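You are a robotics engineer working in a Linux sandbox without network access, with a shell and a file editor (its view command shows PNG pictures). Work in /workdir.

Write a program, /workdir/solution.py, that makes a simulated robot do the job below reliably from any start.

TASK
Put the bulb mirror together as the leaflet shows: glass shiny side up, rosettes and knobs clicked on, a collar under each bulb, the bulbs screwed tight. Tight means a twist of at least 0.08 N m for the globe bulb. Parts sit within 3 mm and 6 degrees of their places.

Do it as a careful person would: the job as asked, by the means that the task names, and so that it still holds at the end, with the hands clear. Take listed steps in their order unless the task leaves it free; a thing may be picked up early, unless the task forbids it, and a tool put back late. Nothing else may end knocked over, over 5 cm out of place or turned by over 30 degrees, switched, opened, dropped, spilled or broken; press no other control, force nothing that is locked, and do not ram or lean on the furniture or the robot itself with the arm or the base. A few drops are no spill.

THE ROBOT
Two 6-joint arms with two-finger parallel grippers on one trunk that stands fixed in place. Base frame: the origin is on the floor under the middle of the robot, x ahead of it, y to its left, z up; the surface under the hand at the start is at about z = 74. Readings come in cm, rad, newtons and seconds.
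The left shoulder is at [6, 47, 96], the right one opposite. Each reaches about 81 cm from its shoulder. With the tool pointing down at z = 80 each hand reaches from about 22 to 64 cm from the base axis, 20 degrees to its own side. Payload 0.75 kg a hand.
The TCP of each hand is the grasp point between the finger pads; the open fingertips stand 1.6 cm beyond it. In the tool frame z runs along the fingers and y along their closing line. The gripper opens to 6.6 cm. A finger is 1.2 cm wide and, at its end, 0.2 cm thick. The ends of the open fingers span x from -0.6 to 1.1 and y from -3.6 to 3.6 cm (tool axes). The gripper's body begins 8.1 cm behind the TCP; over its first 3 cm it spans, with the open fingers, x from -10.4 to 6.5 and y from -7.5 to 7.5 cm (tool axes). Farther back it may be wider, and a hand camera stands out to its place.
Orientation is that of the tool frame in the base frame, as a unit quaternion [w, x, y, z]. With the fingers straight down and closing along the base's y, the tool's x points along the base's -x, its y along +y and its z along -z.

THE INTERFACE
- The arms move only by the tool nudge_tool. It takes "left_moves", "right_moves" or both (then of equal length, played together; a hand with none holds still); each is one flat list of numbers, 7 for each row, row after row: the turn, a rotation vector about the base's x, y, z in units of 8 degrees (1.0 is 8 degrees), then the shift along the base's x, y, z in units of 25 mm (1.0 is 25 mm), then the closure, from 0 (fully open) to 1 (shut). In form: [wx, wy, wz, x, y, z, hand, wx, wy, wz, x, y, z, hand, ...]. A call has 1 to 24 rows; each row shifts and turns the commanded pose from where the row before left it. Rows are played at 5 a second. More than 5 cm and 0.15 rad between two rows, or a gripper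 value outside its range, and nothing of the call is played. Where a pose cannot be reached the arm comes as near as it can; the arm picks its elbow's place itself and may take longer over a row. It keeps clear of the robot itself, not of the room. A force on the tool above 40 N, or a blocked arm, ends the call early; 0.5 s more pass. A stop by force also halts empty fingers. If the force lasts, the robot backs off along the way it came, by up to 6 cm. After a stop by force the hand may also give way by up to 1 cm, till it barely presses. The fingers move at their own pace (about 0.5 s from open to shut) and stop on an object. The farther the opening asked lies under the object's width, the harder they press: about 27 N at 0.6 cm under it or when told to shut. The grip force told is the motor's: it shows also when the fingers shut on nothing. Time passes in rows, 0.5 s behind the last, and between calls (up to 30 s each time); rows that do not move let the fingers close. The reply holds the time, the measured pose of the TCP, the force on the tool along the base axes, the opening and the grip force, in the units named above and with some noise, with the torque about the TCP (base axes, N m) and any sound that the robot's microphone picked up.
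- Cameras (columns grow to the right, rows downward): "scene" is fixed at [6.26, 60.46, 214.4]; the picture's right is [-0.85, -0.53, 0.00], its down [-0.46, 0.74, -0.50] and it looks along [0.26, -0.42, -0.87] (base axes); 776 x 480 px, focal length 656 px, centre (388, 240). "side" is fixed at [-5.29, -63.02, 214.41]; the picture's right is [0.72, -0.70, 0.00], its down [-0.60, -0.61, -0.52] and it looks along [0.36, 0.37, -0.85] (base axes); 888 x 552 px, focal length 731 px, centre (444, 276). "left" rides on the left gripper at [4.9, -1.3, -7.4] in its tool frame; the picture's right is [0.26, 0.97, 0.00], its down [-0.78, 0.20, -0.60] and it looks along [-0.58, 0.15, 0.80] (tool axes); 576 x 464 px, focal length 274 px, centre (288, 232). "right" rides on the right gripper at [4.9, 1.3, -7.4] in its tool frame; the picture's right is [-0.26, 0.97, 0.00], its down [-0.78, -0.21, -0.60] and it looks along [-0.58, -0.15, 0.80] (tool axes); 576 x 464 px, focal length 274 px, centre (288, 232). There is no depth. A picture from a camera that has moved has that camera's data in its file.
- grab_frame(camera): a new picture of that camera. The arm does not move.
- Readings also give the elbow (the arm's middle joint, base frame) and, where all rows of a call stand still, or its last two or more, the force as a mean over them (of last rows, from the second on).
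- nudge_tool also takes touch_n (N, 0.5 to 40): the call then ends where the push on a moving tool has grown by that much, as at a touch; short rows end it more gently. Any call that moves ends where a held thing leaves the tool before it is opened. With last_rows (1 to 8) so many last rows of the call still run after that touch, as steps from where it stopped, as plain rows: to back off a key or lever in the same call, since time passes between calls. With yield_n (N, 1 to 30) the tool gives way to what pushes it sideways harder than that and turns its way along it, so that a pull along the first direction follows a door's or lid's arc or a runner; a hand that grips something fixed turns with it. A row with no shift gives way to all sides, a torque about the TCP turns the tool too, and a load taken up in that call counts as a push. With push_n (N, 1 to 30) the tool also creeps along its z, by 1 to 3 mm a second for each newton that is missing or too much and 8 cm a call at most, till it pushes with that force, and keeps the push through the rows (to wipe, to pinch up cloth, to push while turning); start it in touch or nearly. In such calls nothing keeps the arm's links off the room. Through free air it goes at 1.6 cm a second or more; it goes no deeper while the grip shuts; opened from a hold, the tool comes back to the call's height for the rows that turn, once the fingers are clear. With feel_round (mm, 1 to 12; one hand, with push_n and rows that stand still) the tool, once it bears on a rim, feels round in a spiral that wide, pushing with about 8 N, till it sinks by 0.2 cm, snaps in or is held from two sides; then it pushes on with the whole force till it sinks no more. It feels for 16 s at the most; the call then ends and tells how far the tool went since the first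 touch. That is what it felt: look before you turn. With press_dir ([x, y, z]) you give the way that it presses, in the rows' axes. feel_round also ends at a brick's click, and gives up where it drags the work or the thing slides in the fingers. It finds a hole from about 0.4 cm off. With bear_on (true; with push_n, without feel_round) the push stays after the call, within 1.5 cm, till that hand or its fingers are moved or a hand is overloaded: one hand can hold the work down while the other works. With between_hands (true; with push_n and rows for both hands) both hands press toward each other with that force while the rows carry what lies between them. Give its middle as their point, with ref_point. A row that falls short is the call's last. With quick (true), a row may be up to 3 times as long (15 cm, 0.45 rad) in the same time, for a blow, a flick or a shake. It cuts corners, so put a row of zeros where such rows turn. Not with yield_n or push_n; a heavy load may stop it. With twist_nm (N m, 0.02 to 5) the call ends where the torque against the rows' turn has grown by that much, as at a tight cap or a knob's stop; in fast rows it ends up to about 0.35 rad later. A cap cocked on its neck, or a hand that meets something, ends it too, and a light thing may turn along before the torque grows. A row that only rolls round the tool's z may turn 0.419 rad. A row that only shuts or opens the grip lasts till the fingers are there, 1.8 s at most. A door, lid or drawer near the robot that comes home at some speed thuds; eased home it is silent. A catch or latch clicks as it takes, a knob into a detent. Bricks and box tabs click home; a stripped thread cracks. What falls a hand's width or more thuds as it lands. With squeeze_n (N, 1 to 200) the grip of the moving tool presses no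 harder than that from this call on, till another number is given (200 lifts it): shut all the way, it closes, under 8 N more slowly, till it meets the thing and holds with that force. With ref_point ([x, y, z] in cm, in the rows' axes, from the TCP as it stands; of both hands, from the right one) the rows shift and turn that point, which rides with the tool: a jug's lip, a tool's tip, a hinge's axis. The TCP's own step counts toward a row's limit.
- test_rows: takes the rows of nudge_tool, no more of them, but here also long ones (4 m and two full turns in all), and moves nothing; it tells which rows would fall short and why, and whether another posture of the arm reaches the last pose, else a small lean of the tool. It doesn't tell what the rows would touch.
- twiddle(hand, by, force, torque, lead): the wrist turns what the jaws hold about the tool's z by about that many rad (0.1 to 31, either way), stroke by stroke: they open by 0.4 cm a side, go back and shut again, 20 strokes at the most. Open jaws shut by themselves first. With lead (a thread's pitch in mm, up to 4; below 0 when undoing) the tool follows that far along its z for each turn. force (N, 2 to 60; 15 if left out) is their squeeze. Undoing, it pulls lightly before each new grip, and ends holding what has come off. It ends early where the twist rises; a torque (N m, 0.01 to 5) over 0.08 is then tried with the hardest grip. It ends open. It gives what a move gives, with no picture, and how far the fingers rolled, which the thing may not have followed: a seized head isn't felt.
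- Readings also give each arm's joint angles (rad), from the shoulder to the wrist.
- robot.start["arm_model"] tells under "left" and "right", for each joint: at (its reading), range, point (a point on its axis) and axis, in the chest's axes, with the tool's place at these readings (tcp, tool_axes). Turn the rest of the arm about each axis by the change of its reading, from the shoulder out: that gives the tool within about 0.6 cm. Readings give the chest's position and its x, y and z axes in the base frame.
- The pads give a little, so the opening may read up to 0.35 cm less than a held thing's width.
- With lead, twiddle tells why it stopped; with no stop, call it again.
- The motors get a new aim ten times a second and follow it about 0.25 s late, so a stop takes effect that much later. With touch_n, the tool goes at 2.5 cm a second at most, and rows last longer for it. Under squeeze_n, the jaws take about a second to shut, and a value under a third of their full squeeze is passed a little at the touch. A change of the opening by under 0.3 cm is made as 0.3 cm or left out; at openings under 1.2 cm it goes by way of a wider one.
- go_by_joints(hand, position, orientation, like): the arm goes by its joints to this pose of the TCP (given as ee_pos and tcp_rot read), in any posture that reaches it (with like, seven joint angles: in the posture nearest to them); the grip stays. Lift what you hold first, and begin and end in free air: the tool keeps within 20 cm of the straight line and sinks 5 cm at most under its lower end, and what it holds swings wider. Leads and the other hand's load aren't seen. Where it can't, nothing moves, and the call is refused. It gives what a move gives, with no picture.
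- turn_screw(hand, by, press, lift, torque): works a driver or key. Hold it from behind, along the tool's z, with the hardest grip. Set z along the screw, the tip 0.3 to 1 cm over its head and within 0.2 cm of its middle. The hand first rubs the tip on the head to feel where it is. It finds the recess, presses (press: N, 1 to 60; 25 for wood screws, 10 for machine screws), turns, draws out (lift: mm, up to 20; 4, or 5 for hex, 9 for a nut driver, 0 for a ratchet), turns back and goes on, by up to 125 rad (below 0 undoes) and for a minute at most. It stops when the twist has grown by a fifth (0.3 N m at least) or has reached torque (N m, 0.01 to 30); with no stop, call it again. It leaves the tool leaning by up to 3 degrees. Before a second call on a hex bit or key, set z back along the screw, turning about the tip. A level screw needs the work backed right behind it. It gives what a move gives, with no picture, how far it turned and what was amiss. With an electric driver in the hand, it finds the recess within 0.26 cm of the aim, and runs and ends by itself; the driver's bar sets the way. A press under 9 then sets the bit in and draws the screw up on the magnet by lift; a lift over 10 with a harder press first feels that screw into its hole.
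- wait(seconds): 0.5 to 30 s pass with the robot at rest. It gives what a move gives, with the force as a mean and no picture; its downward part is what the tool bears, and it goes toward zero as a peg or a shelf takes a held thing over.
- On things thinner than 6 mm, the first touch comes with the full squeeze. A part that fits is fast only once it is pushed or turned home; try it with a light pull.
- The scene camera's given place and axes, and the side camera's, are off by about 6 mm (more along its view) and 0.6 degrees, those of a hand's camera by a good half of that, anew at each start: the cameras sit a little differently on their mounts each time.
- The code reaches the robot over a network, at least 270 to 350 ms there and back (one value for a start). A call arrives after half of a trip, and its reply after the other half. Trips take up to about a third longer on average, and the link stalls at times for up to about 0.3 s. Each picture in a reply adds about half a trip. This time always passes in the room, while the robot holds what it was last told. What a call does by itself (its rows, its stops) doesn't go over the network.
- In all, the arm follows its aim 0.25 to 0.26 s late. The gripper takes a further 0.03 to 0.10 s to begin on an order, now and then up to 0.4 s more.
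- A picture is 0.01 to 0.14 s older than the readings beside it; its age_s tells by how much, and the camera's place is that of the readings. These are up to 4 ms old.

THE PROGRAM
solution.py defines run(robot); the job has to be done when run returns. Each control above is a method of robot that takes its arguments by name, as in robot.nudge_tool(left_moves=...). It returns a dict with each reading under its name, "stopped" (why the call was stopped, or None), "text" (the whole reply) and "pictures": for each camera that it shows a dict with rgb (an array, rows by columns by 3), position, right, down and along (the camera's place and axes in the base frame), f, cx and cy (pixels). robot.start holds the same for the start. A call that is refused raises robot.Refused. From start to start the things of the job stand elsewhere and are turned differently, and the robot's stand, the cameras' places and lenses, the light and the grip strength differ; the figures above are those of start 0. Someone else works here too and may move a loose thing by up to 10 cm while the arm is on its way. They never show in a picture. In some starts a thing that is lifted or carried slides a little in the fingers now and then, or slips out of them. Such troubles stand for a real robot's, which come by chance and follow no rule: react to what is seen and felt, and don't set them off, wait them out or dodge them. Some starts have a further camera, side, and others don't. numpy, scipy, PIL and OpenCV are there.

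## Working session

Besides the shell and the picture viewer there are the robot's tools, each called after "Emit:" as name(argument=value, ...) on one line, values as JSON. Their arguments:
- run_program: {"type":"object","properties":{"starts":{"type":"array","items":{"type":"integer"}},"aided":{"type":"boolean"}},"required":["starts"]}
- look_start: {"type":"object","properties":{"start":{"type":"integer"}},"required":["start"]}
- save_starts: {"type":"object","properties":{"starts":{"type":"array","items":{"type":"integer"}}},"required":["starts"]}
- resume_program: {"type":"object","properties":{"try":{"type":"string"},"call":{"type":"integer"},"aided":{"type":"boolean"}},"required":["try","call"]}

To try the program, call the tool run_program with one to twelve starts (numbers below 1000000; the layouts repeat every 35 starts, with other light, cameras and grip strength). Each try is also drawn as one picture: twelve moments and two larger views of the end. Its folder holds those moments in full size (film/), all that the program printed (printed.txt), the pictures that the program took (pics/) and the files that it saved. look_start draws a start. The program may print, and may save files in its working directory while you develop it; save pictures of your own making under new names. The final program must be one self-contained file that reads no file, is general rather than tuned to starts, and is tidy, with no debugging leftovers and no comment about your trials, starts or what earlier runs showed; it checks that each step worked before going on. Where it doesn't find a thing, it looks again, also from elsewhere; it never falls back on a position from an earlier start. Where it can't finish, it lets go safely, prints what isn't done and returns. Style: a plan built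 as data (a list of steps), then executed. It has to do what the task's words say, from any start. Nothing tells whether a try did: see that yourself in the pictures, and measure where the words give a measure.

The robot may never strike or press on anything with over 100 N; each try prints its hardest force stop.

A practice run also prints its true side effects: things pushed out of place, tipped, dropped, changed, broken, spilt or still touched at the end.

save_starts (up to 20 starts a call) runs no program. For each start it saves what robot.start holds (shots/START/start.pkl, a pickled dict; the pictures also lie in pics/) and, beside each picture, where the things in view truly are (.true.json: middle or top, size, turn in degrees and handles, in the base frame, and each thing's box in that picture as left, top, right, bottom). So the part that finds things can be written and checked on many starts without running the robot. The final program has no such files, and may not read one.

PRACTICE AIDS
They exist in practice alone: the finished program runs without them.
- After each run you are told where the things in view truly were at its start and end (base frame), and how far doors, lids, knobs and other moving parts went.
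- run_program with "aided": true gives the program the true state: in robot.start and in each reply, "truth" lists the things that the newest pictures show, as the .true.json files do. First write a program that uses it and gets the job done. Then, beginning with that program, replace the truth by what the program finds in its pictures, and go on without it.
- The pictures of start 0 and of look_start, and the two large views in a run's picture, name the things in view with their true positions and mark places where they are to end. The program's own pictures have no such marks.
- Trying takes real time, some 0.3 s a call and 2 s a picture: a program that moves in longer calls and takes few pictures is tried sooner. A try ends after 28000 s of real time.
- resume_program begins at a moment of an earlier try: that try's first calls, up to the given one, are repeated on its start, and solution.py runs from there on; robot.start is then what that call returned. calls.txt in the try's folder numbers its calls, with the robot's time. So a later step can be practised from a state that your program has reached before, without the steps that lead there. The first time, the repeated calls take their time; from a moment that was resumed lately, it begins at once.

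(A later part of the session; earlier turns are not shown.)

```bash
cd /workdir; ls; ls dev | head -200; wc -l dev/src/*; cmp solution.py dev/final_v2.py && echo same
```

```text
__pycache__
dev
pics
runs
shots
solution.py
start0
v
__pycache__
ba0.pkl
ba0.py
both.sh
build.py
cfg.json
core.py
dry.py
e1.py
ed.py
ends.py
final_v1.py
final_v2.py
fing.py
fing2.py
fric.pkl
h0.py
ih.py
k2.py
kin0.py
kin1.py
lib0.py
lint.py
near0.pkl
near1.pkl
p0.py
p1.py
p10.py
p11.py
p12.py
p2.py
p3.py
p4.py
p40.py
p41.py
p42.py
p43.py
p44.py
p45.py
p46.py
p47.py
p48.py
p49.py
p5.py
p50.py
p51.py
p52.py
p53.py
p54.py
p55.py
p56.py
p57.py
p58.py
p6.py
p7.py
p8.py
p9.py
parts.pkl
ps.py
q1.py
q10.py
q11.py
q12.py
q13.py
q14.py
q15.py
q2.py
q20.py
q21.py
q22.py
q23.py
q24.py
q25.py
q26.py
q27.py
q28.py
q29.py
q3.py
q30.py
q31.py
q4.py
q40.py
q41.py
q42.py
q43.py
q44.py
q45.py
q46.py
q5.py
q50.py
q51.py
q52.py
q53.py
q54.py
q55.py
q56.py
q57.py
q58.py
q59.py
q6.py
q60.py
q61.py
q62.py
q63.py
q64.py
q65.py
q66.py
q7.py
q8.py
q9.py
sh.py
src
src_bak1
src_bak2
src_bak3
src_bak4
src_bak5
src_bak6
src_bak7
src_bak8
t1.py
t2.py
t3.py
t4.py
t5.py
t6.py
u.py
v0.py
v1.py
v2.py
v3.py
v4.py
v5.py
v6.py
vv.py
w.py
worlds.pkl
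x0.py
x1.py
x2.py
x3.py
x30.py
x4.py
x5.py
x6.py
x7.py
x8.py
x9.py
   237 dev/src/a_base.py
   314 dev/src/b_arm.py
   354 dev/src/c_vision.py
   267 dev/src/c_vision2.py
   128 dev/src/d_eyes.py
   199 dev/src/e_table.py
   261 dev/src/f_routes.py
   181 dev/src/g_hands.py
   454 dev/src/h_parts.py
   191 dev/src/i_glass.py
    75 dev/src/j_plan.py
  2661 total
same
```

```bash
cd /workdir/dev; cat src/c_vision.py
```

```text
# ---------------------------------------------------------------- pictures and outlines

FINGER = np.array([(.83, 0, 1.6), (-.14, 0, 1.6), (.83, .2, 1.6), (-.14, .2, 1.6), (1.68, 2.0, -2.5),
                   (1.9, .4, -3.7), (-2.5, .67, -5.0), (-2.5, 2.0, -5.0)])
FINGER_ROOT = box((-2.6, 3.0), (.4, 3.3), (-4.0, -6.6))


def finger_solids(width):
    """Both fingers as convex solids in the tool's frame."""
    return [(shape + (0, width / 2, 0)) * (1, side, 1) for side in (1, -1) for shape in (FINGER, FINGER_ROOT)]


def disc(radius):
    reach = np.arange(-int(radius + .01), int(radius + .01) + 1)
    return (np.hypot(*np.meshgrid(reach, reach)) < radius + .3).astype(np.uint8)


class View:
    """A picture, with the pose of the camera that took it (x right, y down, z along)."""

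    def __init__(self, picture):
        self.rgb = np.asarray(picture["rgb"])
        self.height, self.width = self.rgb.shape[:2]
        self.f, self.centre = picture["f"], np.array([picture["cx"], picture["cy"]]) - .5
        axes = np.column_stack([picture["right"], picture["down"], picture["along"]])
        self.told = Pose(picture["position"], Rotation.from_matrix(axes).as_matrix())
        self.pose = self.told
        self.tool = None
        self.hidden = np.zeros((self.height, self.width), bool)
        self.colour = cv2.GaussianBlur(self.rgb.astype(np.float32), (0, 0), .7)
        red, green, blue = cv2.split(self.colour)
        yellow, warm = (green - blue) / (green + blue + 12), (red - green) / (red + green + 12)
        redness = warm / np.maximum(yellow, .05)
        gleam = ramp(green, 215, 245) * ramp(yellow, .03, .07)
        self.rich = 400 * np.maximum(yellow, .5 * gleam - .1)
        gold = 160 * np.maximum(ramp(yellow, .17, .36), gleam) * ramp(redness, .62, .42)
        shades = {"white": self.colour.min(2) * ramp(yellow, .16, .06) * ramp(warm, .16, .06),
                  "gold": gold,
                  "brass": gold * green / 160,
                  "orange": 160 * ramp(yellow, .16, .32) * ramp(redness, .24, .36),
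                  "wood": 160 * ramp(yellow, .04, .1) * ramp(warm, .03, .08),
                  "brown": 160 * ramp(warm, .06, .18) * ramp(redness, .45, .65)}
        self.shades = {name: cv2.convertScaleAbs(shade) for name, shade in shades.items()}

    def project(self, points, pose=None):
        """Pixels and depths of points."""
        pose = pose or self.pose
        local = (np.asarray(points) - pose.p) @ pose.R
        return local[..., :2] / np.maximum(local[..., 2:], .3) * self.f + self.centre, local[..., 2]

    def paint(self, canvas, points, value=1, pose=None):
        pixels, depth = self.project(points, pose)
        if depth.max() > 1:
            hull = cv2.convexHull(np.clip(pixels, -4000, 4000).astype(np.float32))
            cv2.fillConvexPoly(canvas, (hull * 8).round().astype(np.int32), value, shift=3)

    def mask(self, solids, margin):
        """The pixels that these solids cover."""
        canvas = np.zeros((self.height, self.width), np.uint8)
        for solid in solids:
            self.paint(canvas, solid)
        return cv2.dilate(canvas, disc(margin)) > 0

    def hide(self, solids, margin=4):
        """Marks what these solids cover as not to be used."""
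        self.hidden = self.hidden | self.mask(solids, margin)

    def without(self, solids, margin=3):
        """The same picture, less what these solids cover."""
        view = copy.copy(self)
        view.hide(solids, margin)
        return view

    def usable(self, pixels, border=3):
        inside = np.all((pixels > border) & (pixels < np.array([self.width, self.height]) - 1 - border), axis=-1)
        at = np.where(inside[..., None], pixels, 0).round().astype(int)
        return inside & ~self.hidden[at[..., 1], at[..., 0]]

    def sample(self, image, pixels):
        shape = pixels.shape[:-1]
        flat = (pixels if pixels.ndim == 3 else pixels.reshape(1, -1, 2)).astype(np.float32)
        values = cv2.remap(image, flat[..., 0], flat[..., 1], cv2.INTER_LINEAR, borderMode=cv2.BORDER_REPLICATE)
        return values.reshape(shape + image.shape[2:]).astype(np.float32)

    def from_above(self, image, z, xs, ys):
        """The picture spread over a level grid: rows follow xs and columns ys."""
        grid = np.stack([*np.meshgrid(xs, ys, indexing="ij"), np.full((len(xs), len(ys)), z)], -1)
        pixels, depth = self.project(grid)
        return self.sample(image, pixels), self.usable(pixels) & (depth > 1)


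def outline(view, camera, solids, holes=(), step=3.0):
    """Points along the outline of a union of convex solids and of holes: place, pixel and normal to the dark side."""
    hulls = []
    for index, solid in enumerate([*solids, *holes]):
        pixels, depth = view.project(solid, camera)
        if depth.min() > 2 and np.all(pixels.max(0) > 0) and np.all(pixels.min(0) < (view.width, view.height)):
            order = cv2.convexHull(pixels.astype(np.float32), returnPoints=False)[:, 0]
            corners = pixels[order]
            sides = np.roll(corners, -1, 0) - corners
            lengths = np.linalg.norm(sides, axis=1) + 1e-6
            normals = np.column_stack([sides[:, 1], -sides[:, 0]]) / lengths[:, None]
            hulls.append((index >= len(solids), solid[order], depth[order], corners, lengths, normals))
    found = [np.zeros((0, 7))]
    for hull in hulls:
        is_hole, points, depth, corners, lengths, normals = hull
        marks = np.concatenate([[0], np.cumsum(lengths)])
        along = np.arange(min(step, marks[-1]) / 2, marks[-1], min(step, marks[-1] / 12))
        i = np.searchsorted(marks, along) - 1
        j, share = (i + 1) % len(points), (along - marks[i]) / lengths[i]
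        pixels = corners[i] + (corners[j] - corners[i]) * share[:, None]
        share = share * depth[i] / (share * depth[i] + (1 - share) * depth[j])
        keep = view.usable(pixels)
        for other in hulls:
            near = np.all(other[3].min(0) < corners.max(0) + 2) and np.all(other[3].max(0) > corners.min(0) - 2)
            if near and other is not hull and not is_hole and not other[0]:
                keep &= ((pixels + 2 * normals[i]) @ other[5].T - (other[3] * other[5]).sum(1)).max(1) > 0
        found.append(np.column_stack([points[i] + (points[j] - points[i]) * share[:, None], pixels,
                                      normals[i] * (-1 if is_hole else 1)])[keep])
    found = np.vstack(found)
    return found[:, :3], found[:, 3:5], found[:, 5:]


def find_edges(view, image, pixels, normals, reach, cap=None):
    """How far along each normal the image falls most steeply, and by how much; cap limits it above its outer end."""
    steps = np.arange(-reach - 1.5, reach + 1.51, .5)
    profile = view.sample(image, pixels[:, None] + normals[:, None] * steps[:, None])
    if cap:
        profile = np.minimum(profile, profile[:, -1:] + cap)
    fall, steps = profile[:, :-4] - profile[:, 4:], steps[2:-2]
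    if fall.ndim == 3:
        fall = np.linalg.norm(fall, axis=2)
    best = (fall * np.exp(-.5 * (steps / reach) ** 2)).argmax(1).clip(1, len(steps) - 2)
    a, b, c = (fall[np.arange(len(best)), best + k] for k in (-1, 0, 1))
    return steps[best] + .5 * np.clip((a - c) / (2 * (a - 2 * b + c) - 1e-6), -1, 1), b


def pixel_rates(view, camera, points, normals):
    """How far each pixel moves along its normal when its point moves, per cm along the base axes."""
    local = (points - camera.p) @ camera.R
    rates = np.column_stack([normals, -(normals * local[:, :2]).sum(1) / local[:, 2]]) * view.f / local[:, 2:]
    return rates @ camera.R.T


@dataclass
class Fit:
    step: np.ndarray
    information: np.ndarray
    share: float
    count: int


def fit_pose(edges, spread, reaches, step=None, contrast=12.0, pixels_per_reach=1.0):
    """Finds the step (shift and turn) that brings a model onto the edges in pictures.

    edges(step, reach) gives, for points on the model's outline, their rates of moving with the step,
    how far off the edge lies, its strength and perhaps how much it counts in the share of edges that are found.
    spread is the covariance of the step beforehand.
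    """
    step = np.zeros(len(spread)) if step is None else step
    prior = np.linalg.inv(spread)
    for reach in reaches:
        rates, offsets, strength, *counts = edges(step, reach)
        strong = strength > contrast
        if strong.sum() < 8:
            return Fit(step, np.zeros_like(prior), 0.0, 0)
        rates, offsets = rates[strong], offsets[strong]
        change, scale = np.zeros(len(step)), max(.45, reach * pixels_per_reach / 5)
        for width in (3 * scale, 2 * scale, scale, scale, scale):
            weights = 1 / (1 + ((offsets - rates @ change) / width) ** 2) / (1.5 * scale) ** 2
            information = rates.T @ (rates * weights[:, None])
            change = np.linalg.solve(information + prior, rates.T @ (weights * offsets) - prior @ step)
        step = step + change
    good, counts = abs(offsets - rates @ change) < 1.0, counts[0] if counts else np.ones(len(strong))
    return Fit(step, information, counts[strong][good].sum() / counts.sum(), int(good.sum()))


def camera_edges(view, image, camera, model):
    """The edges function for moving a camera; model(camera) gives the outline that it should see."""
    def edges(step, reach):
        moved = camera.moved(step)
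        points, pixels, normals = model(moved)
        if not len(points):
            return np.zeros((0, 6)), np.zeros(0), np.zeros(0)
        rates = -pixel_rates(view, moved, points, normals)
        return np.hstack([rates, np.cross(points - moved.p, rates)]), *find_edges(view, image, pixels, normals, reach)
    return edges


@dataclass
class Marks:
    """Solids and holes in the frame's axes that stand out in one shade of a picture, and how loosely they sit."""
    view: View
    shade: str
    solids: list
    holes: list = ()
    play: float = 0.0

    def outline(self, camera):
        return outline(self.view, camera, self.solids, self.holes)

    def edges(self, camera, step, reach):
        rates, offsets, strength = camera_edges(self.view, self.view.shades[self.shade], camera, self.outline)(step, reach)
        loose = np.hypot(1, self.play * np.linalg.norm(rates[:, :3], axis=1))
        return rates / loose[:, None], offsets / loose, strength


def joined(functions):
    """One edges function out of several."""
    return lambda step, reach: [np.concatenate(column) for column in zip(*(edges(step, reach) for edges in functions))]


def slide_marks(marks, camera, spread):
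    """Tries a camera along the three ways in which it is least sure; gives the best step and how fine that is in pixels."""
    outlines = [[column[::2] for column in some.outline(camera)] for some in marks]
    points = np.repeat(np.vstack([points for points, _, _ in outlines]), 2, 0)
    rates = -pixel_rates(marks[0].view, camera, points, np.tile(np.eye(2), (len(points) // 2, 1)))
    rates, root = np.hstack([rates, np.cross(points - camera.p, rates)]), np.linalg.cholesky(spread)
    _, sizes, ways = np.linalg.svd(rates @ root / np.sqrt(len(points) / 2), full_matrices=False)
    pitch = max(1.5, sizes[0] / 4)
    grids = [np.arange(-count, count + 1) * pitch / size for size in sizes[:3] for count in [int(3.5 * size / pitch)]]
    amounts = np.stack(np.meshgrid(*grids), -1).reshape(-1, 3)
    amounts = amounts[np.linalg.norm(amounts, axis=1) < 3.6]
    steps = amounts @ ways[:3] @ root.T
    shifts, scores = (steps @ rates.T).reshape(len(steps), -1, 2), -.01 * len(points) / 2 * (amounts ** 2).sum(1)
    for some, (_, pixels, normals) in zip(marks, outlines):
        at, shifts = pixels + shifts[:, :len(pixels)], shifts[:, len(pixels):]
        if len(pixels):
            image = cv2.GaussianBlur(some.view.shades[some.shade], (0, 0), pitch / 2)
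            inner, outer = (some.view.sample(image, at + normals * out * pitch) for out in (-1, 1))
            scores += np.clip((inner - outer) / 50, -.5, 1).sum(1)
    return steps[scores.argmax()], pitch


def frame_solids():
    """The frame's white sockets, their holes and its seats, in the frame's own axes."""
    sockets = [lathe([(SOCKET_R, PLATE_Z), (SOCKET_R, SOCKET_Z)], at) for at in SOCKETS]
    holes = [ring(.7, SOCKET_Z - .14, at) for at in SOCKETS]
    whole, wall = (7.3, 10.52), (9.64, 10.52)
    blocks = [box(whole, whole, (PLATE_Z, SEAT_Z)), box(wall, whole, (SEAT_Z, WALL_Z)), box(whole, wall, (SEAT_Z, WALL_Z))]
    seats = [[block * (a, b, 1) + (GLASS_U, 0, 0) for block in blocks] for a, b in CORNERS]
    return sockets, holes, seats


SOCKET_SOLIDS, SOCKET_HOLES, SEAT_SOLIDS = frame_solids()
FRAME_MARKS = [[socket] for socket in SOCKET_SOLIDS] + SEAT_SOLIDS


def band_pass(image, fine, coarse):
    return cv2.GaussianBlur(image, (0, 0), fine) - cv2.GaussianBlur(image, (0, 0), coarse)


def find_frame(view):
    """The likeliest x, y and turn of the frame in a picture, best first, by its pattern of sockets and seats."""
    cell = .3
    xs, ys = np.arange(10, 90, cell), np.arange(-55, 55, cell)
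    top, seen = view.from_above(view.colour.min(2), SEAT_Z, xs, ys)
    spots = cv2.morphologyEx(top, cv2.MORPH_TOPHAT, disc(2.7 / cell))
    spots = (ramp(spots, 15, 70) * seen).astype(np.float32)
    us, vs = np.arange(-16, 16, cell), np.arange(-20, 20, cell)
    grid = np.stack(np.meshgrid(us, vs, indexing="ij"), -1)
    found = []
    for turn in np.arange(-20, 21, 2) * DEG:
        local = grid @ rot_z(turn)[:2, :2]
        u, v = local[..., 0], abs(local[..., 1])
        marks = (abs(abs(u - GLASS_U) - 8.9) < 1.7) & (abs(v - 8.9) < 1.7)
        for at in SOCKETS[::2]:
            marks |= np.hypot(u - at[0], v - at[1]) < 1.4
        plate = (abs(u) < PLATE_HALF[0] - 1) & (v < PLATE_HALF[1] - 1)
        pattern = cv2.GaussianBlur(((marks - .2) * plate).astype(np.float32), (0, 0), 1.5)
        scores = cv2.matchTemplate(spots, pattern, cv2.TM_CCORR)
        peaks = np.argwhere(scores >= cv2.dilate(scores, np.ones((25, 25))))
        found += [(scores[i, j], np.array([xs[i] - us[0], ys[j] - vs[0], turn])) for i, j in peaks]
    places = []
    for _, place in sorted(found, key=lambda entry: -entry[0]):
        if len(places) < 3 and all(norm(place[:2] - other[:2]) > 4 for other in places):
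            places.append(place)
    return places


def catch_frame(view, camera, spread, reach):
    """A first step for a camera (in the frame's axes) whose pose is only roughly known."""
    shades = band_pass(view.colour.min(2), 1.5, 7) * ~view.hidden
    margin = int(reach) + 40
    shades = np.pad(shades, margin)
    points, choices = [], []
    for solids in FRAME_MARKS:
        point = np.vstack(solids).mean(0)
        pixel, depth = view.project(point, camera)
        if depth < 5 or not view.usable(pixel):
            continue
        canvas = np.zeros((view.height, view.width), np.float32)
        for solid in solids:
            view.paint(canvas, solid, 1.0, camera)
        x, y = pixel.round().astype(int) + margin
        half = int(min(38, 4 * view.f / depth))
        pattern = band_pass(np.pad(canvas, margin)[y - half:y + half + 1, x - half:x + half + 1], 1.5, 7)
        span = half + int(reach)
        scores = cv2.matchTemplate(shades[y - span:y + span + 1, x - span:x + span + 1], pattern, cv2.TM_CCOEFF_NORMED)
        peaks = np.argwhere((scores >= cv2.dilate(scores, np.ones((9, 9)))) & (scores > .4))
        peaks = sorted(peaks, key=lambda at: -scores[tuple(at)])[:6]
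        if peaks:
            points.append(point)
            choices.append(pixel + np.array(peaks)[:, ::-1] - int(reach))
    if len(points) < 3:
        return None
    points, prior = np.array(points), np.linalg.inv(spread)

    def solve(pairs, step):
        at, wanted = points[[i for i, _ in pairs]], np.array([pixel for _, pixel in pairs])
        for _ in range(2):
            moved = camera.moved(step)
            both, normals = np.repeat(at, 2, 0), np.tile(np.eye(2), (len(at), 1))
            rates = -pixel_rates(view, moved, both, normals)
            rates = np.hstack([rates, np.cross(both - moved.p, rates)]) / 1.5
            miss = (wanted - view.project(at, moved)[0]).ravel() / 1.5
            step = step + np.linalg.solve(rates.T @ rates + prior, rates.T @ miss - prior @ step)
        return step

    def agreeing(step, within):
        pixels = view.project(points, camera.moved(step))[0]
        nearest = [options[np.linalg.norm(options - pixel, axis=1).argmin()] for options, pixel in zip(choices, pixels)]
        return [(i, nearest[i]) for i in range(len(points)) if norm(nearest[i] - pixels[i]) < within]

    best = (0.0, None)
    for i, j in itertools.combinations(range(len(points)), 2):
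        if norm(points[i] - points[j]) < 15:
            continue
        for a, b in itertools.product(choices[i][:2], choices[j][:2]):
            step = solve([(i, a), (j, b)], np.zeros(6))
            for within in (9, 5):
                pairs = agreeing(step, within)
                step = solve(pairs, step) if pairs else step
            score = len(agreeing(step, 3.5)) - .05 * step @ prior @ step
            if score > best[0]:
                best = (score, step)
    return best[1] if best[0] > 2.4 else None


def finger_outline(view, width, camera):
    """The straight edges of the two fingers, in the tool's frame."""
    points, normals = [], []
    for side in (1, -1):
        corners = (FINGER + (0, width / 2, 0)) * (1, side, 1)
        for a, b, count in ((1, 6, 30), (0, 1, 8), (4, 2, 20)):
            along = corners[a] + (corners[b] - corners[a]) * np.linspace(.15, .85, count)[:, None]
            ends = view.project(along[[0, -1]], camera)[0]
            way = unit(ends[1] - ends[0]) * side
            points.append(along)
            normals.append(np.tile([way[1], -way[0]], (count, 1)))
    points = np.vstack(points)
    return points, view.project(points, camera)[0], np.vstack(normals)
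```

```bash
cd /workdir/dev; cat src/c_vision2.py; cat src/e_table.py
```

```text
# ---------------------------------------------------------------- finding parts

PART_CONTRAST = 18


def roundness(views, kind, centres):
    """How much the pictures look like a part of this kind at each of these centres, from 0 to 1."""
    angles = np.linspace(0, 2 * np.pi, 12, endpoint=False)
    total, weight = np.zeros(len(centres)), np.full(len(centres), .4)
    for view in views:
        pixels, depth = view.project(centres)
        seen = view.usable(pixels) & (depth > 5) & (depth < 45)
        if not seen.any():
            continue
        offset = (pixels[seen] - view.centre) / view.f
        slant = np.sqrt(1 + (offset ** 2).sum(1))[:, None, None]
        around = np.column_stack([np.cos(angles), np.sin(angles)])[None]
        spokes = (around + offset[:, None] * (around * offset[:, None]).sum(2, keepdims=True) / (1 + slant)) \
            * (kind.ball * view.f / depth[seen])[:, None, None]
        inner, outer = (pixels[seen, None] + spokes * share for share in (.72, 1.3))
        usable = view.usable(inner) & view.usable(outer)
        fall = view.sample(view.shades[kind.shade], inner) - view.sample(view.shades[kind.shade], outer)
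        total[seen] += (np.clip(fall / 70, -.5, 1) * usable).mean(1)
        weight[seen] += usable.mean(1)
    return total / weight


def near_rim(view, part):
    """The stretch of a part's top rim that runs across it in the picture: places, pixels and normals."""
    points = part.pose(part.kind.rim)
    pixels = view.project(points)[0]
    along = np.roll(pixels, -1, 0) - np.roll(pixels, 1, 0)
    normals = np.column_stack([along[:, 1], -along[:, 0]]) / (np.linalg.norm(along, axis=1, keepdims=True) + 1e-6)
    feet = part.pose(part.kind.rim * (1, 1, 0))
    facing = ((feet - part.pose.p) * (view.pose.p - feet)).sum(1) > 0
    keep = facing & (abs(((view.project(feet)[0] - pixels) * normals).sum(1)) > 2.5) & view.usable(pixels)
    return points[keep], pixels[keep], normals[keep]


def part_edges(view, part, slide, reach, by_shade):
    """Points on a part's outline and rim, their normals, how far off their edges lie, and how strong those are.

    With by_shade only edges at which the part's shade ends count; without, any change of colour does at close reach.
    """
    span = max(1.5, reach * view.f / view.project(part.centre)[1])
    points, pixels, normals = outline(view, view.pose, part.solids)
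    if not len(points):
        return points, normals, *np.zeros((3, 0))
    pixels = pixels + normals * slide[2] + slide[:2]
    image = view.shades["white"] if part.kind.shade == "white" else view.rich
    offsets, strength = find_edges(view, image, pixels, normals, span, cap=90)
    if reach < .2:
        offsets += find_edges(view, view.colour, pixels + normals * offsets[:, None], normals, 1)[0]
    if reach < .4 and not by_shade:
        offsets, strength = np.where(strength > PART_CONTRAST, (offsets, strength),
                                     find_edges(view, view.colour, pixels, normals, span))
    found = [(points, normals, np.ones(len(points)), offsets, strength)]
    if reach < .4 and len(part.kind.rim):
        points, pixels, normals = near_rim(view, part)
        if len(points):
            found.append((points, normals, np.zeros(len(points)),
                          *find_edges(view, view.colour, pixels + slide[:2], normals, span)))
    return [np.concatenate(column) for column in zip(*found)]


def fit_part(views, guess, shift=.6, tilt=.3, reaches=(.55, .3, .2, .12, .08), spread=None, wobble=.1, by_shade=True):
    """Fits a part to the pictures, each of which may be off by about wobble. Reaches are in cm."""
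    views = [view for view in views if in_sight(view, guess.centre)]
    start = Pose(guess.centre, guess.pose.R)
    scales = [view.f / view.project(guess.centre)[1] for view in views]
    slides = [spread for scale in scales for spread in (wobble * scale, wobble * scale, .4)]
    covariance = np.diag(np.array([shift] * 3 + [tilt] * 3 + slides) ** 2)
    if spread is not None:
        covariance[:6, :6] = spread

    def part_after(step):
        pose = start.moved(step[:6])
        return part_at(guess.kind, pose.p, pose.R[:, 2])

    def edges(step, reach):
        part, found = part_after(step), [(np.zeros((0, len(step))), np.zeros(0), np.zeros(0), np.zeros(0))]
        for i, view in enumerate(views):
            points, normals, outer, offsets, strength = part_edges(view, part, step[6 + 3 * i:9 + 3 * i], reach, by_shade)
            rates, own = pixel_rates(view, view.pose, points, normals), np.zeros((len(points), 3 * len(views)))
            own[:, 3 * i:3 * i + 3] = np.column_stack([normals, outer])
            telling = np.where((points - part.centre) @ part.axis < -.8 * GLOBE_R, 2.5, 1)
            found.append((np.hstack([rates, np.cross(points - part.centre, rates), own]), offsets, strength, telling))
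        return [np.concatenate(column) for column in zip(*found)]

    fit = fit_pose(edges, covariance, reaches, contrast=PART_CONTRAST, pixels_per_reach=np.mean(scales or [1]))
    part = part_after(fit.step)
    part.match = fit.share * min(1, fit.count / 25) * (min(1, filling(views, part) / .6) if by_shade else 1)
    return part


def in_sight(view, point):
    pixel, depth = view.project(point)
    return 3 < depth < 50 and np.all(pixel > 0) and np.all(pixel < (view.width, view.height))


def filling(views, part):
    """The share of the part's inside that has its shade in the pictures."""
    points, values = part.pose(ring(.8 * part.kind.radius, part.kind.middle[2] * (1 if part.kind in (BULB, GLOBE) else 1.7))), []
    for view in views:
        pixels = view.project(points)[0]
        values += list(view.sample(view.shades[part.kind.shade], pixels)[view.usable(pixels)])
    return float(np.mean(ramp(np.array(values), 60, 130))) if values else 0.0


def bulb_axes(views, centre):
    """The likeliest axes of a lying bulb whose globe is here."""
    tilts = [t for t in np.arange(55, 116, 10) * DEG if centre[2] - GLOBE_Z * np.cos(t) > TABLE_Z - .3]
    azimuths = np.arange(0, 360, 8) * DEG
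    axes = np.array([[level(a) * np.sin(t) + UP * np.cos(t) for a in azimuths] for t in tilts or [np.pi / 2]])
    necks = centre - axes[:, :, None] * np.array([2.6, 3.0, 3.4, 4.0, 4.6])[:, None]
    score = -2.5 * abs(np.arccos(axes[..., 2]) - LYING_TILT)
    for view in (view for view in views if in_sight(view, centre)):
        rays = necks - view.pose.p
        beside = np.cross(rays, axes[:, :, None])
        beside *= np.array([2.2, 1.9, 1.6, 1.3, 1.3])[:, None] / np.linalg.norm(beside, axis=-1, keepdims=True)
        clear = np.linalg.norm(np.cross(rays, centre - view.pose.p), axis=-1) / np.linalg.norm(rays, axis=-1) > GLOBE_R
        middle, *sides = (view.project(points.reshape(-1, 5, 3))[0] for points in (necks, necks + beside, necks - beside))
        shade = view.shades["white"]
        inside = view.sample(shade, middle)
        fall = np.minimum(inside - sum(view.sample(shade, side) for side in sides) / 2 - 20, inside - (140, 140, 130, 105, 95))
        score += (np.clip(fall / 50, -1, 1) * view.usable(middle) * clear.reshape(-1, 5)).sum(1).reshape(score.shape)
        if norm(centre - view.pose.p) < 24:
            score += neck_evidence(view, centre, axes.reshape(-1, 3)).reshape(score.shape)
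    best = score.max(0)
    peaks = [i for i in np.argsort(-best) if best[i] >= best[np.arange(i - 3, i + 4) % len(best)].max()]
    return [axes[score[:, i].argmax(), i] for i in peaks[:3] if best[i] >= best.max() - 3]


def neck_evidence(view, centre, axes):
    """How well a near picture shows a bulb's neck along each of these axes: its thread's grooves and its sides."""
    side = np.cross(centre - view.pose.p, axes)
    side /= np.linalg.norm(side, axis=1, keepdims=True) + 1e-9
    front = np.cross(side, axes)

    def colours(heights, radii, azimuths):
        heights, radii, azimuths = (np.reshape(a, (-1, 1)) for a in np.broadcast_arrays(heights, radii, azimuths))
        points = centre + (heights - GLOBE_Z) * axes[:, None] \
            + radii * (np.cos(azimuths) * front[:, None] + np.sin(azimuths) * side[:, None])
        rays, to_globe, pixels = points - view.pose.p, centre - view.pose.p, view.project(points)[0]
        lengths = np.linalg.norm(rays, axis=-1)
        covered = (rays @ to_globe / lengths > np.sqrt(to_globe @ to_globe - GLOBE_R ** 2)) & (lengths > norm(to_globe) - 1)
        return view.sample(view.colour, pixels), view.usable(pixels) & ~covered

    evidence, across = np.zeros(len(axes)), np.array([-45, -22, 0, 22, 45]) * DEG
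    for height, half, weight in ((2.06, .22, 3), *((.85 + .277 * k, .14, .5) for k in range(4))):
        (dark, seen), (lower, _), (upper, _) = (colours(height + step, .68, across) for step in (0, -half, half))
        depth = 1 - dark.sum(2) / (np.minimum(lower.sum(2), upper.sum(2)) + 1)
        evidence += weight * ((np.tanh(np.maximum(depth, -.1) / .3) - .1) * seen).mean(1)
    heights, radii = np.array([(.8, .68), (1.1, .68), (1.4, .68), (1.7, .68), (2.5, .89), (2.9, 1.1), (3.3, 1.31)]).T
    (inner, seen), (outer, _) = (colours(heights, radii + step, [[-90 * DEG], [90 * DEG]]) for step in (-.07, .07))
    return evidence + 2.5 * ((np.tanh(np.linalg.norm(inner - outer, axis=2) / 70) - .25) * seen).mean(1)


def resting_heights(frame, points):
    """For these places, the height of what a part would lie on, and that of an upright bulb's globe."""
    local = frame.inverse()(points)[..., :2]
    on_frame, on_glass = np.all(abs(local) < PLATE_HALF, -1), np.all(abs(local - (GLASS_U, 0)) < GLASS_HALF + 1, -1)
    floor = np.select([on_glass, on_frame], [WALL_Z, PLATE_Z], MAT_Z - .15)
    return floor, np.where(on_frame, BULB_SLOTS[0].home, MAT_Z) + GLOBE_Z


def settle_on(views, kind, centre, frame, former=UP):
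    """The best fit of a part near this centre. A lying bulb is likeliest to lie flat, and along its former axis."""
    if kind is not BULB:
        fits = [fit_part(views, part_at(kind, centre), tilt=.02 if kind is STAND else .25)]
        if kind is not STAND and .3 < fits[0].match < .95:
            fits += [fit_part(views, part_at(kind, fits[0].centre, UP + level(azimuth * DEG) * .45), tilt=.25)
                     for azimuth in range(0, 360, 90)]
        return max(fits, key=lambda part: part.match - .06 * (part is not fits[0]))
    globe = fit_part(views, part_at(GLOBE, centre), shift=1.0, tilt=.01, reaches=(.6, .3))
    if globe.centre[2] > resting_heights(frame, globe.centre)[1] - 1.4:
        return fit_part(views, part_at(kind, globe.centre), shift=.3, tilt=.02)
    axes = bulb_axes(views, globe.centre) + [former] * bool(former[2] < .9)
    return max((fit_part(views, part_at(kind, globe.centre, axis), shift=.3, tilt=.2) for axis in axes),
               key=lambda part: part.match - .2 * abs(angle_between(part.axis, UP) - LYING_TILT)
               - .1 * min(angle_between(part.axis, former), .6))


def find_parts(views, kind, frame, low, high, most=8):
    """The parts of a kind that the pictures show between two corners on the table, best match first."""
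    cell = .4
    xs, ys = np.arange(low[0], high[0], cell), np.arange(low[1], high[1], cell)
    grid = np.stack(np.meshgrid(xs, ys, indexing="ij"), -1) @ np.eye(2, 3)
    floor, upright = resting_heights(frame, grid)
    peaks = []
    for heights in (floor + GLOBE_R, upright) if kind is BULB else (floor + kind.middle[2],):
        centres = grid + UP * heights[..., None]
        votes = np.vstack([roundness(views, kind, rows.reshape(-1, 3)).reshape(rows.shape[:2])
                           for rows in np.array_split(centres, len(centres) // 60 + 1)]).astype(np.float32)
        tops = (votes >= cv2.dilate(votes, np.ones((7, 7)))) & (votes > .22)
        peaks += zip(votes[tops], centres[tops])
    parts = []
    for _, centre in sorted(peaks, key=lambda peak: -peak[0])[:2 * most + 2]:
        if all(norm(centre - part.centre) > kind.radius for part in parts if part.match > .6):
            parts.append(settle_on(views, kind, centre, frame))
    return distinct([part for part in parts if part.match > .3])


def distinct(parts):
    """Of parts that would overlap, keeps the one that matches best."""
    kept = []
    for part in sorted(parts, key=lambda part: -part.match):
        if all(norm(part.centre - other.centre) > .7 * (part.kind.radius + other.kind.radius) for other in kept):
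            kept.append(part)
    return kept


def glass_edges(view, pose):
    """Points along the edges of the glass that face the camera, with their pixels and normals; pose is at its middle."""
    along = np.arange(-GLASS_HALF + .6, GLASS_HALF - .5, .45)
    camera, points, ways = pose.inverse()(view.pose.p), [], []
    for quarter, face in itertools.product(range(4), (1, -1)):
        out, way = level(quarter * np.pi / 2), level((quarter + 1) * np.pi / 2)
        if camera @ out > GLASS_HALF + 2 or camera[2] * face > 0:
            points.append(out * GLASS_HALF + UP * face * GLASS_THICK / 2 + way * along[:, None])
            ways.append(np.tile(way, (len(along), 1)))
    points, ways = pose(np.vstack(points)), np.vstack(ways) @ pose.R.T
    (pixels, depth), ahead = view.project(points), view.project(points + .1 * ways)[0]
    normals = (ahead - pixels)[:, ::-1] * (1, -1) / (np.linalg.norm(ahead - pixels, axis=1, keepdims=True) + 1e-9)
    keep = view.usable(pixels) & (depth > 5)
    return points[keep], pixels[keep], normals[keep]


def fit_glass(views, guesses, spread, reaches=(6, 4, 2.5, 1.5, 1.5)):
    """The pose of the glass's middle that best fits the pictures, and the share of its edges found there."""
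    def fitted(guess):
        def edges(step, reach):
            pose, found = guess.moved(step), [(np.zeros((0, 6)), np.zeros(0), np.zeros(0))]
            for view in views:
                points, pixels, normals = glass_edges(view, pose)
                if len(points):
                    rates = pixel_rates(view, view.pose, points, normals)
                    found.append((np.hstack([rates, np.cross(points - pose.p, rates)]),
                                  *find_edges(view, view.colour, pixels, normals, reach)))
            return [np.concatenate(column) for column in zip(*found)]
        fit = fit_pose(edges, np.diag(np.array(spread) ** 2), reaches, contrast=14)
        return guess.moved(fit.step), fit.share * min(1, fit.count / 80)
    return max(map(fitted, guesses), key=lambda result: result[1])


def find_glass(views, low, high, z):
    """Poses at which a level glass with its top at this height would best fit the edges in the pictures."""
    cell = .2
    xs, ys = np.arange(low[0], high[0], cell), np.arange(low[1], high[1], cell)
    total, weight = np.zeros((2, len(xs), len(ys)), np.float32), np.full((len(xs), len(ys)), .7, np.float32)
    for view in views:
        top, seen = view.from_above(view.colour, z, xs, ys)
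        for axis in (0, 1):
            total[axis] += np.clip(np.linalg.norm(np.gradient(top, axis=axis), axis=2) / 15, 0, 1) * seen
        weight += seen
    slopes = [cv2.GaussianBlur(part / weight, (0, 0), .8) for part in total]
    grid = np.stack(np.meshgrid(*[np.arange(-13.6, 13.7, cell)] * 2, indexing="ij"), -1)
    found = []
    for turn in np.arange(-45, 45, 1.5) * DEG:
        local = abs(grid @ rot_z(turn)[:2, :2])
        sides = [np.exp(-((local[..., i] - GLASS_HALF) / .25) ** 2) * (local[..., 1 - i] < GLASS_HALF) for i in (0, 1)]
        scores = sum(cv2.matchTemplate(slope, side.astype(np.float32), cv2.TM_CCORR) for slope, side in zip(slopes, sides))
        i, j = np.unravel_index(scores.argmax(), scores.shape)
        found.append((scores[i, j], Pose((xs[i] + 13.6, ys[j] + 13.6, z - GLASS_THICK / 2), rot_z(turn))))
    return [pose for _, pose in sorted(found, key=lambda entry: -entry[0])[:3]]


# ---------------------------------------------------------------- the table and what is on it

CELL = .25
XS, YS = np.arange(10, 100, CELL), np.arange(-85, 85, CELL)
GRID = np.stack([*np.meshgrid(XS, YS, indexing="ij"), np.zeros((len(XS), len(YS)))], -1)
GAPS = np.array([0, .25, .5, .75, 1.0, 1.5, 2.25], np.float32)
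TRUNK_X, BIN_Z, LEAFLET_Z = 13.5, 83.0, 103.0
GLASS_BOX = box(*[(-GLASS_HALF, GLASS_HALF)] * 2, (-GLASS_THICK / 2, GLASS_THICK / 2))
GLASS_HOME = Pose((GLASS_U, 0, SEAT_Z + GLASS_THICK / 2))
FRAME_SOLIDS = [box(*[(-half, half) for half in PLATE_HALF], (TABLE_Z, PLATE_Z)), *SOCKET_SOLIDS, *sum(SEAT_SOLIDS, []),
                *(ring(.35, 79.6, at) for at in PINS), *(ring(.35, 78.3, at) for at in SHAFTS)]


def cells(points):
    return (points[..., :2] - (XS[0], YS[0])) / CELL


def stamp(heights, solid):
    """Raises a map of heights to the top of a convex solid."""
    at = cells(solid)[:, ::-1]
    low, high = np.maximum(np.floor(at.min(0)), 0).astype(int), np.maximum(at.max(0) + 2, 0).astype(int)
    patch = heights[low[1]:high[1], low[0]:high[0]]
    if patch.size:
        canvas, levels = np.zeros(patch.shape, np.float32), np.round(solid[:, 2] / .2)
        for layer in np.unique(levels):
            hull = cv2.convexHull((at[levels >= layer] - low).astype(np.float32))
            cv2.fillConvexPoly(canvas, (hull * 8).round().astype(np.int32), float(solid[levels == layer, 2].max()), shift=3)
        np.maximum(patch, canvas, out=patch)


class Ground:
    """A map of heights that tells how much room there is round points."""

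    def __init__(self, floor, solids):
        self.heights = floor.copy()
        for solid in solids:
            stamp(self.heights, solid)
        self.layers = np.stack([cv2.dilate(self.heights, disc(gap / CELL)) for gap in GAPS], -1)

    def around(self, points):
        """The greatest height within each of the gaps of these points."""
        at = np.clip(cells(points).round().astype(int), 0, np.array(self.heights.shape) - 1)
        return self.layers[at[..., 0], at[..., 1]]

    def room(self, points, weight=1.0):
        """The gap to the nearest thing, with gaps below the points multiplied by weight."""
        return np.minimum(GAPS, (points[..., 2:] - self.around(points)) * weight).max(-1)


def votes(views, shade, limit, z, blur):
    """For each cell, the share of the pictures in which it has a shade, and the number that show it."""
    total, weight = np.zeros((2, len(XS), len(YS)), np.float32)
    for view in views:
        top, seen = view.from_above(view.shades[shade], z, XS, YS)
        total, weight = total + (top > limit) * seen, weight + seen
    total, weight = (cv2.GaussianBlur(image, (0, 0), blur / CELL) for image in (total, weight))
    return total / (weight + .02), weight


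def find_mat(grey):
    """The corners of a mat, from a map that is 1 where the table is covered and -1 where it is bare."""
    reach, best = np.arange(-20, 20.1, CELL), (-np.inf, None)
    grid = np.stack(np.meshgrid(reach, reach, indexing="ij"), -1)
    for turn in np.arange(-20, 20.5) * DEG:
        pattern = ramp((abs(grid @ rot_z(turn)[:2, :2]) - MAT_HALF).max(-1), CELL / 2, -CELL / 2)
        scores = cv2.matchTemplate(grey.astype(np.float32), pattern.astype(np.float32), cv2.TM_CCORR)
        i, j = np.unravel_index(scores.argmax(), scores.shape)
        best = max(best, (scores[i, j], Pose((XS[i] - reach[0], YS[j] - reach[0], 0), rot_z(turn))), key=lambda entry: entry[0])
    return best[1](box(*[(-half, half) for half in MAT_HALF], (MAT_Z,)))


def map_floor(views, frame, covers):
    """The heights of what stays put: the table, the mats, the bins, the leaflet and the robot's trunk."""
    views = [view.without(covers + [frame(solid) for solid in FRAME_SOLIDS]) for view in views]
    floor = np.full(GRID.shape[:2], TABLE_Z, np.float32)
    u, v = np.moveaxis(frame.inverse()(GRID)[..., :2], -1, 0)
    share, count = votes(views, "wood", 80, MAT_Z, .2)
    grey = (1 - 2 * share) * np.minimum(count, 1) * (abs(u) < 22)
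    for side in (1, -1):
        stamp(floor, find_mat(np.where((side * v > PLATE_HALF[1]) & (side * v < 50), grey, -.2)))
    share, count = votes(views, "wood", 80, TABLE_Z + 1, .2)
    taken = (share < .25) & (count > 1.5) & (floor < MAT_Z - .1) & (u < 34) & (abs(v) < 64) \
        & ((u > 17.5) | (abs(v) > 45) & (u > -6))
    count, labels = cv2.connectedComponents(cv2.morphologyEx(taken.astype(np.uint8), cv2.MORPH_OPEN, disc(3)))
    for patch in (labels == label for label in range(1, count)):
        inside = cv2.dilate(patch.astype(np.uint8), disc(2))
        if patch.sum() * CELL ** 2 < 40:
            continue
        if abs(v[patch]).min() < 10:
            behind = u - np.polyval(np.polyfit(*front_edge(u[patch], v[patch]), 1), v)
            top = np.maximum.accumulate(inside, 0) * np.clip(TABLE_Z + 4 * (behind + 1), TABLE_Z, LEAFLET_Z)
        else:
            outward = slice(None, None, 1 if v[patch].mean() > 0 else -1)
            top = np.maximum.accumulate(inside[:, outward], 1)[:, outward] * BIN_Z
        floor = np.maximum(floor, top).astype(np.float32)
    floor[XS < TRUNK_X] = 110
    return floor


def front_edge(u, v):
    """Places across a patch, and where it begins at each."""
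    strips = np.linspace(-11, 11, 9)
    return strips, [u[abs(v - strip) < 2].min(initial=40) for strip in strips]


class Table:
    """What is known of the things: those lying about in the base frame, those on the mirror by their slots.

    placed gives the height of the part in each slot; fast holds the slots whose parts have clicked or are tight;
    strokes lists for each bulb's slot how far it was turned and with what twist.
    """

    def __init__(self, eyes):
        self.eyes = eyes
        self.floor = np.full(GRID.shape[:2], BIN_Z, np.float32)
        self.loose = []
        self.placed = {}
        self.fast = set()
        self.strokes = {slot: [] for slot in BULB_SLOTS}
        self.loose_glass = self.rack = None
        self.glass_seated = False

    @property
    def glass(self):
        return self.eyes.frame @ GLASS_HOME if self.glass_seated else self.loose_glass

    def glass_solids(self):
        return [] if self.glass is None else [self.glass(GLASS_BOX)]

    def has_glass_on_frame(self):
        return self.glass is not None and norm(self.glass.p - self.eyes.frame(GLASS_HOME.p)) < 6

    def missing(self, kind):
        return [slot for slot in ALL_SLOTS if slot.kind is kind and slot not in self.placed]

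    def vacate(self, slot):
        del self.placed[slot]
        self.strokes[slot] = []

    def make_fast(self, slot):
        self.placed[slot] = TIGHT_Z if slot.kind is BULB else slot.home
        self.fast.add(slot)

    def mounted(self):
        """The parts on the mirror."""
        return [Part(slot.kind, Pose(self.eyes.frame((*slot.at, z)))) for slot, z in self.placed.items()]

    def solids(self, without=None):
        """Everything but the frame itself, less a part and whatever is at its place."""
        parts = [part for part in self.loose + self.mounted()
                 if without is None or part.kind is not without.kind or norm(part.centre - without.centre) > 1.5]
        return [solid for part in parts for solid in part.solids] + self.glass_solids()

    def at_rest(self, part):
        """A part that is seen nearly upright, set square onto what it stands on."""
        if angle_between(part.axis, UP) > 7 * DEG:
            return part
        heights = self.floor.copy()
        for solid in [self.eyes.frame(FRAME_SOLIDS[0])] + self.glass_solids():
            stamp(heights, solid)
        at = np.clip(cells(part.pose(ring(.3, 0, count=8))).round().astype(int), 0, np.array(heights.shape) - 1)
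        floor = heights[at[:, 0], at[:, 1]].max()
        z = floor if abs(floor - part.pose.p[2]) < .7 else part.pose.p[2]
        return Part(part.kind, Pose((*part.centre[:2], z)), part.match)

    def assume_floor(self):
        """Until the table has been mapped, takes everything on it to be as high as it could be."""
        u, v = np.moveaxis(self.eyes.frame.inverse()(GRID)[..., :2], -1, 0)
        tall = (GRID[..., 0] < TRUNK_X) | (u > 19) & (abs(v) < 24)
        self.floor = np.where(tall, LEAFLET_Z, BIN_Z).astype(np.float32)

    def landmarks(self, view, held):
        """The frame's white and golden marks, each with the picture less what covers them."""
        frame, mounted = self.eyes.frame, dict(zip(self.placed, self.mounted()))
        white, holes, tops = sum(SEAT_SOLIDS, []), [], []
        for socket, hole, collar, bulb in zip(SOCKET_SOLIDS, SOCKET_HOLES, COLLAR_SLOTS, BULB_SLOTS):
            if bulb in self.fast:
                white = white + Part(BULB, Pose((*bulb.at, TIGHT_Z))).solids[:2]
            elif bulb not in self.placed:
                white = white + [ring(SOCKET_R, SOCKET_Z, bulb.at) if collar in self.placed else socket]
                holes.append(hole)
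                tops.append(frame(ring(SOCKET_R, SOCKET_Z, bulb.at)))

        def solids_in(slots):
            return [solid for slot in slots if slot in mounted for solid in mounted[slot].solids]

        unsure = solids_in(slot for slot in mounted if slot.kind is not COLLAR and slot not in self.fast)
        view = view.without([solid for part in self.loose + held for solid in part.solids] + self.glass_solids() + unsure, 4)
        whites = view.without(solids_in(ROSETTE_SLOTS + KNOB_SLOTS), 4)
        whites.hidden |= view.mask(solids_in(COLLAR_SLOTS), 3) & ~view.mask(tops, 2)
        faces = [lathe(ROSETTE_PROFILE[1:]) + (*slot.at, slot.home) for slot in ROSETTE_SLOTS if slot in self.fast] \
            + [COLLAR.rim + (*slot.at, slot.home) for slot in COLLAR_SLOTS if slot in self.placed]
        return [Marks(whites, "white", white, holes), Marks(view.without(solids_in(BULB_SLOTS), 4), "brass", faces, play=.07)]

    def ground(self, without=None):
        rails = [] if self.rack is None else [self.rack(rail) for rail in RACK_RAILS]
        return Ground(self.floor, [self.eyes.frame(solid) for solid in FRAME_SOLIDS] + rails + self.solids(without))
```

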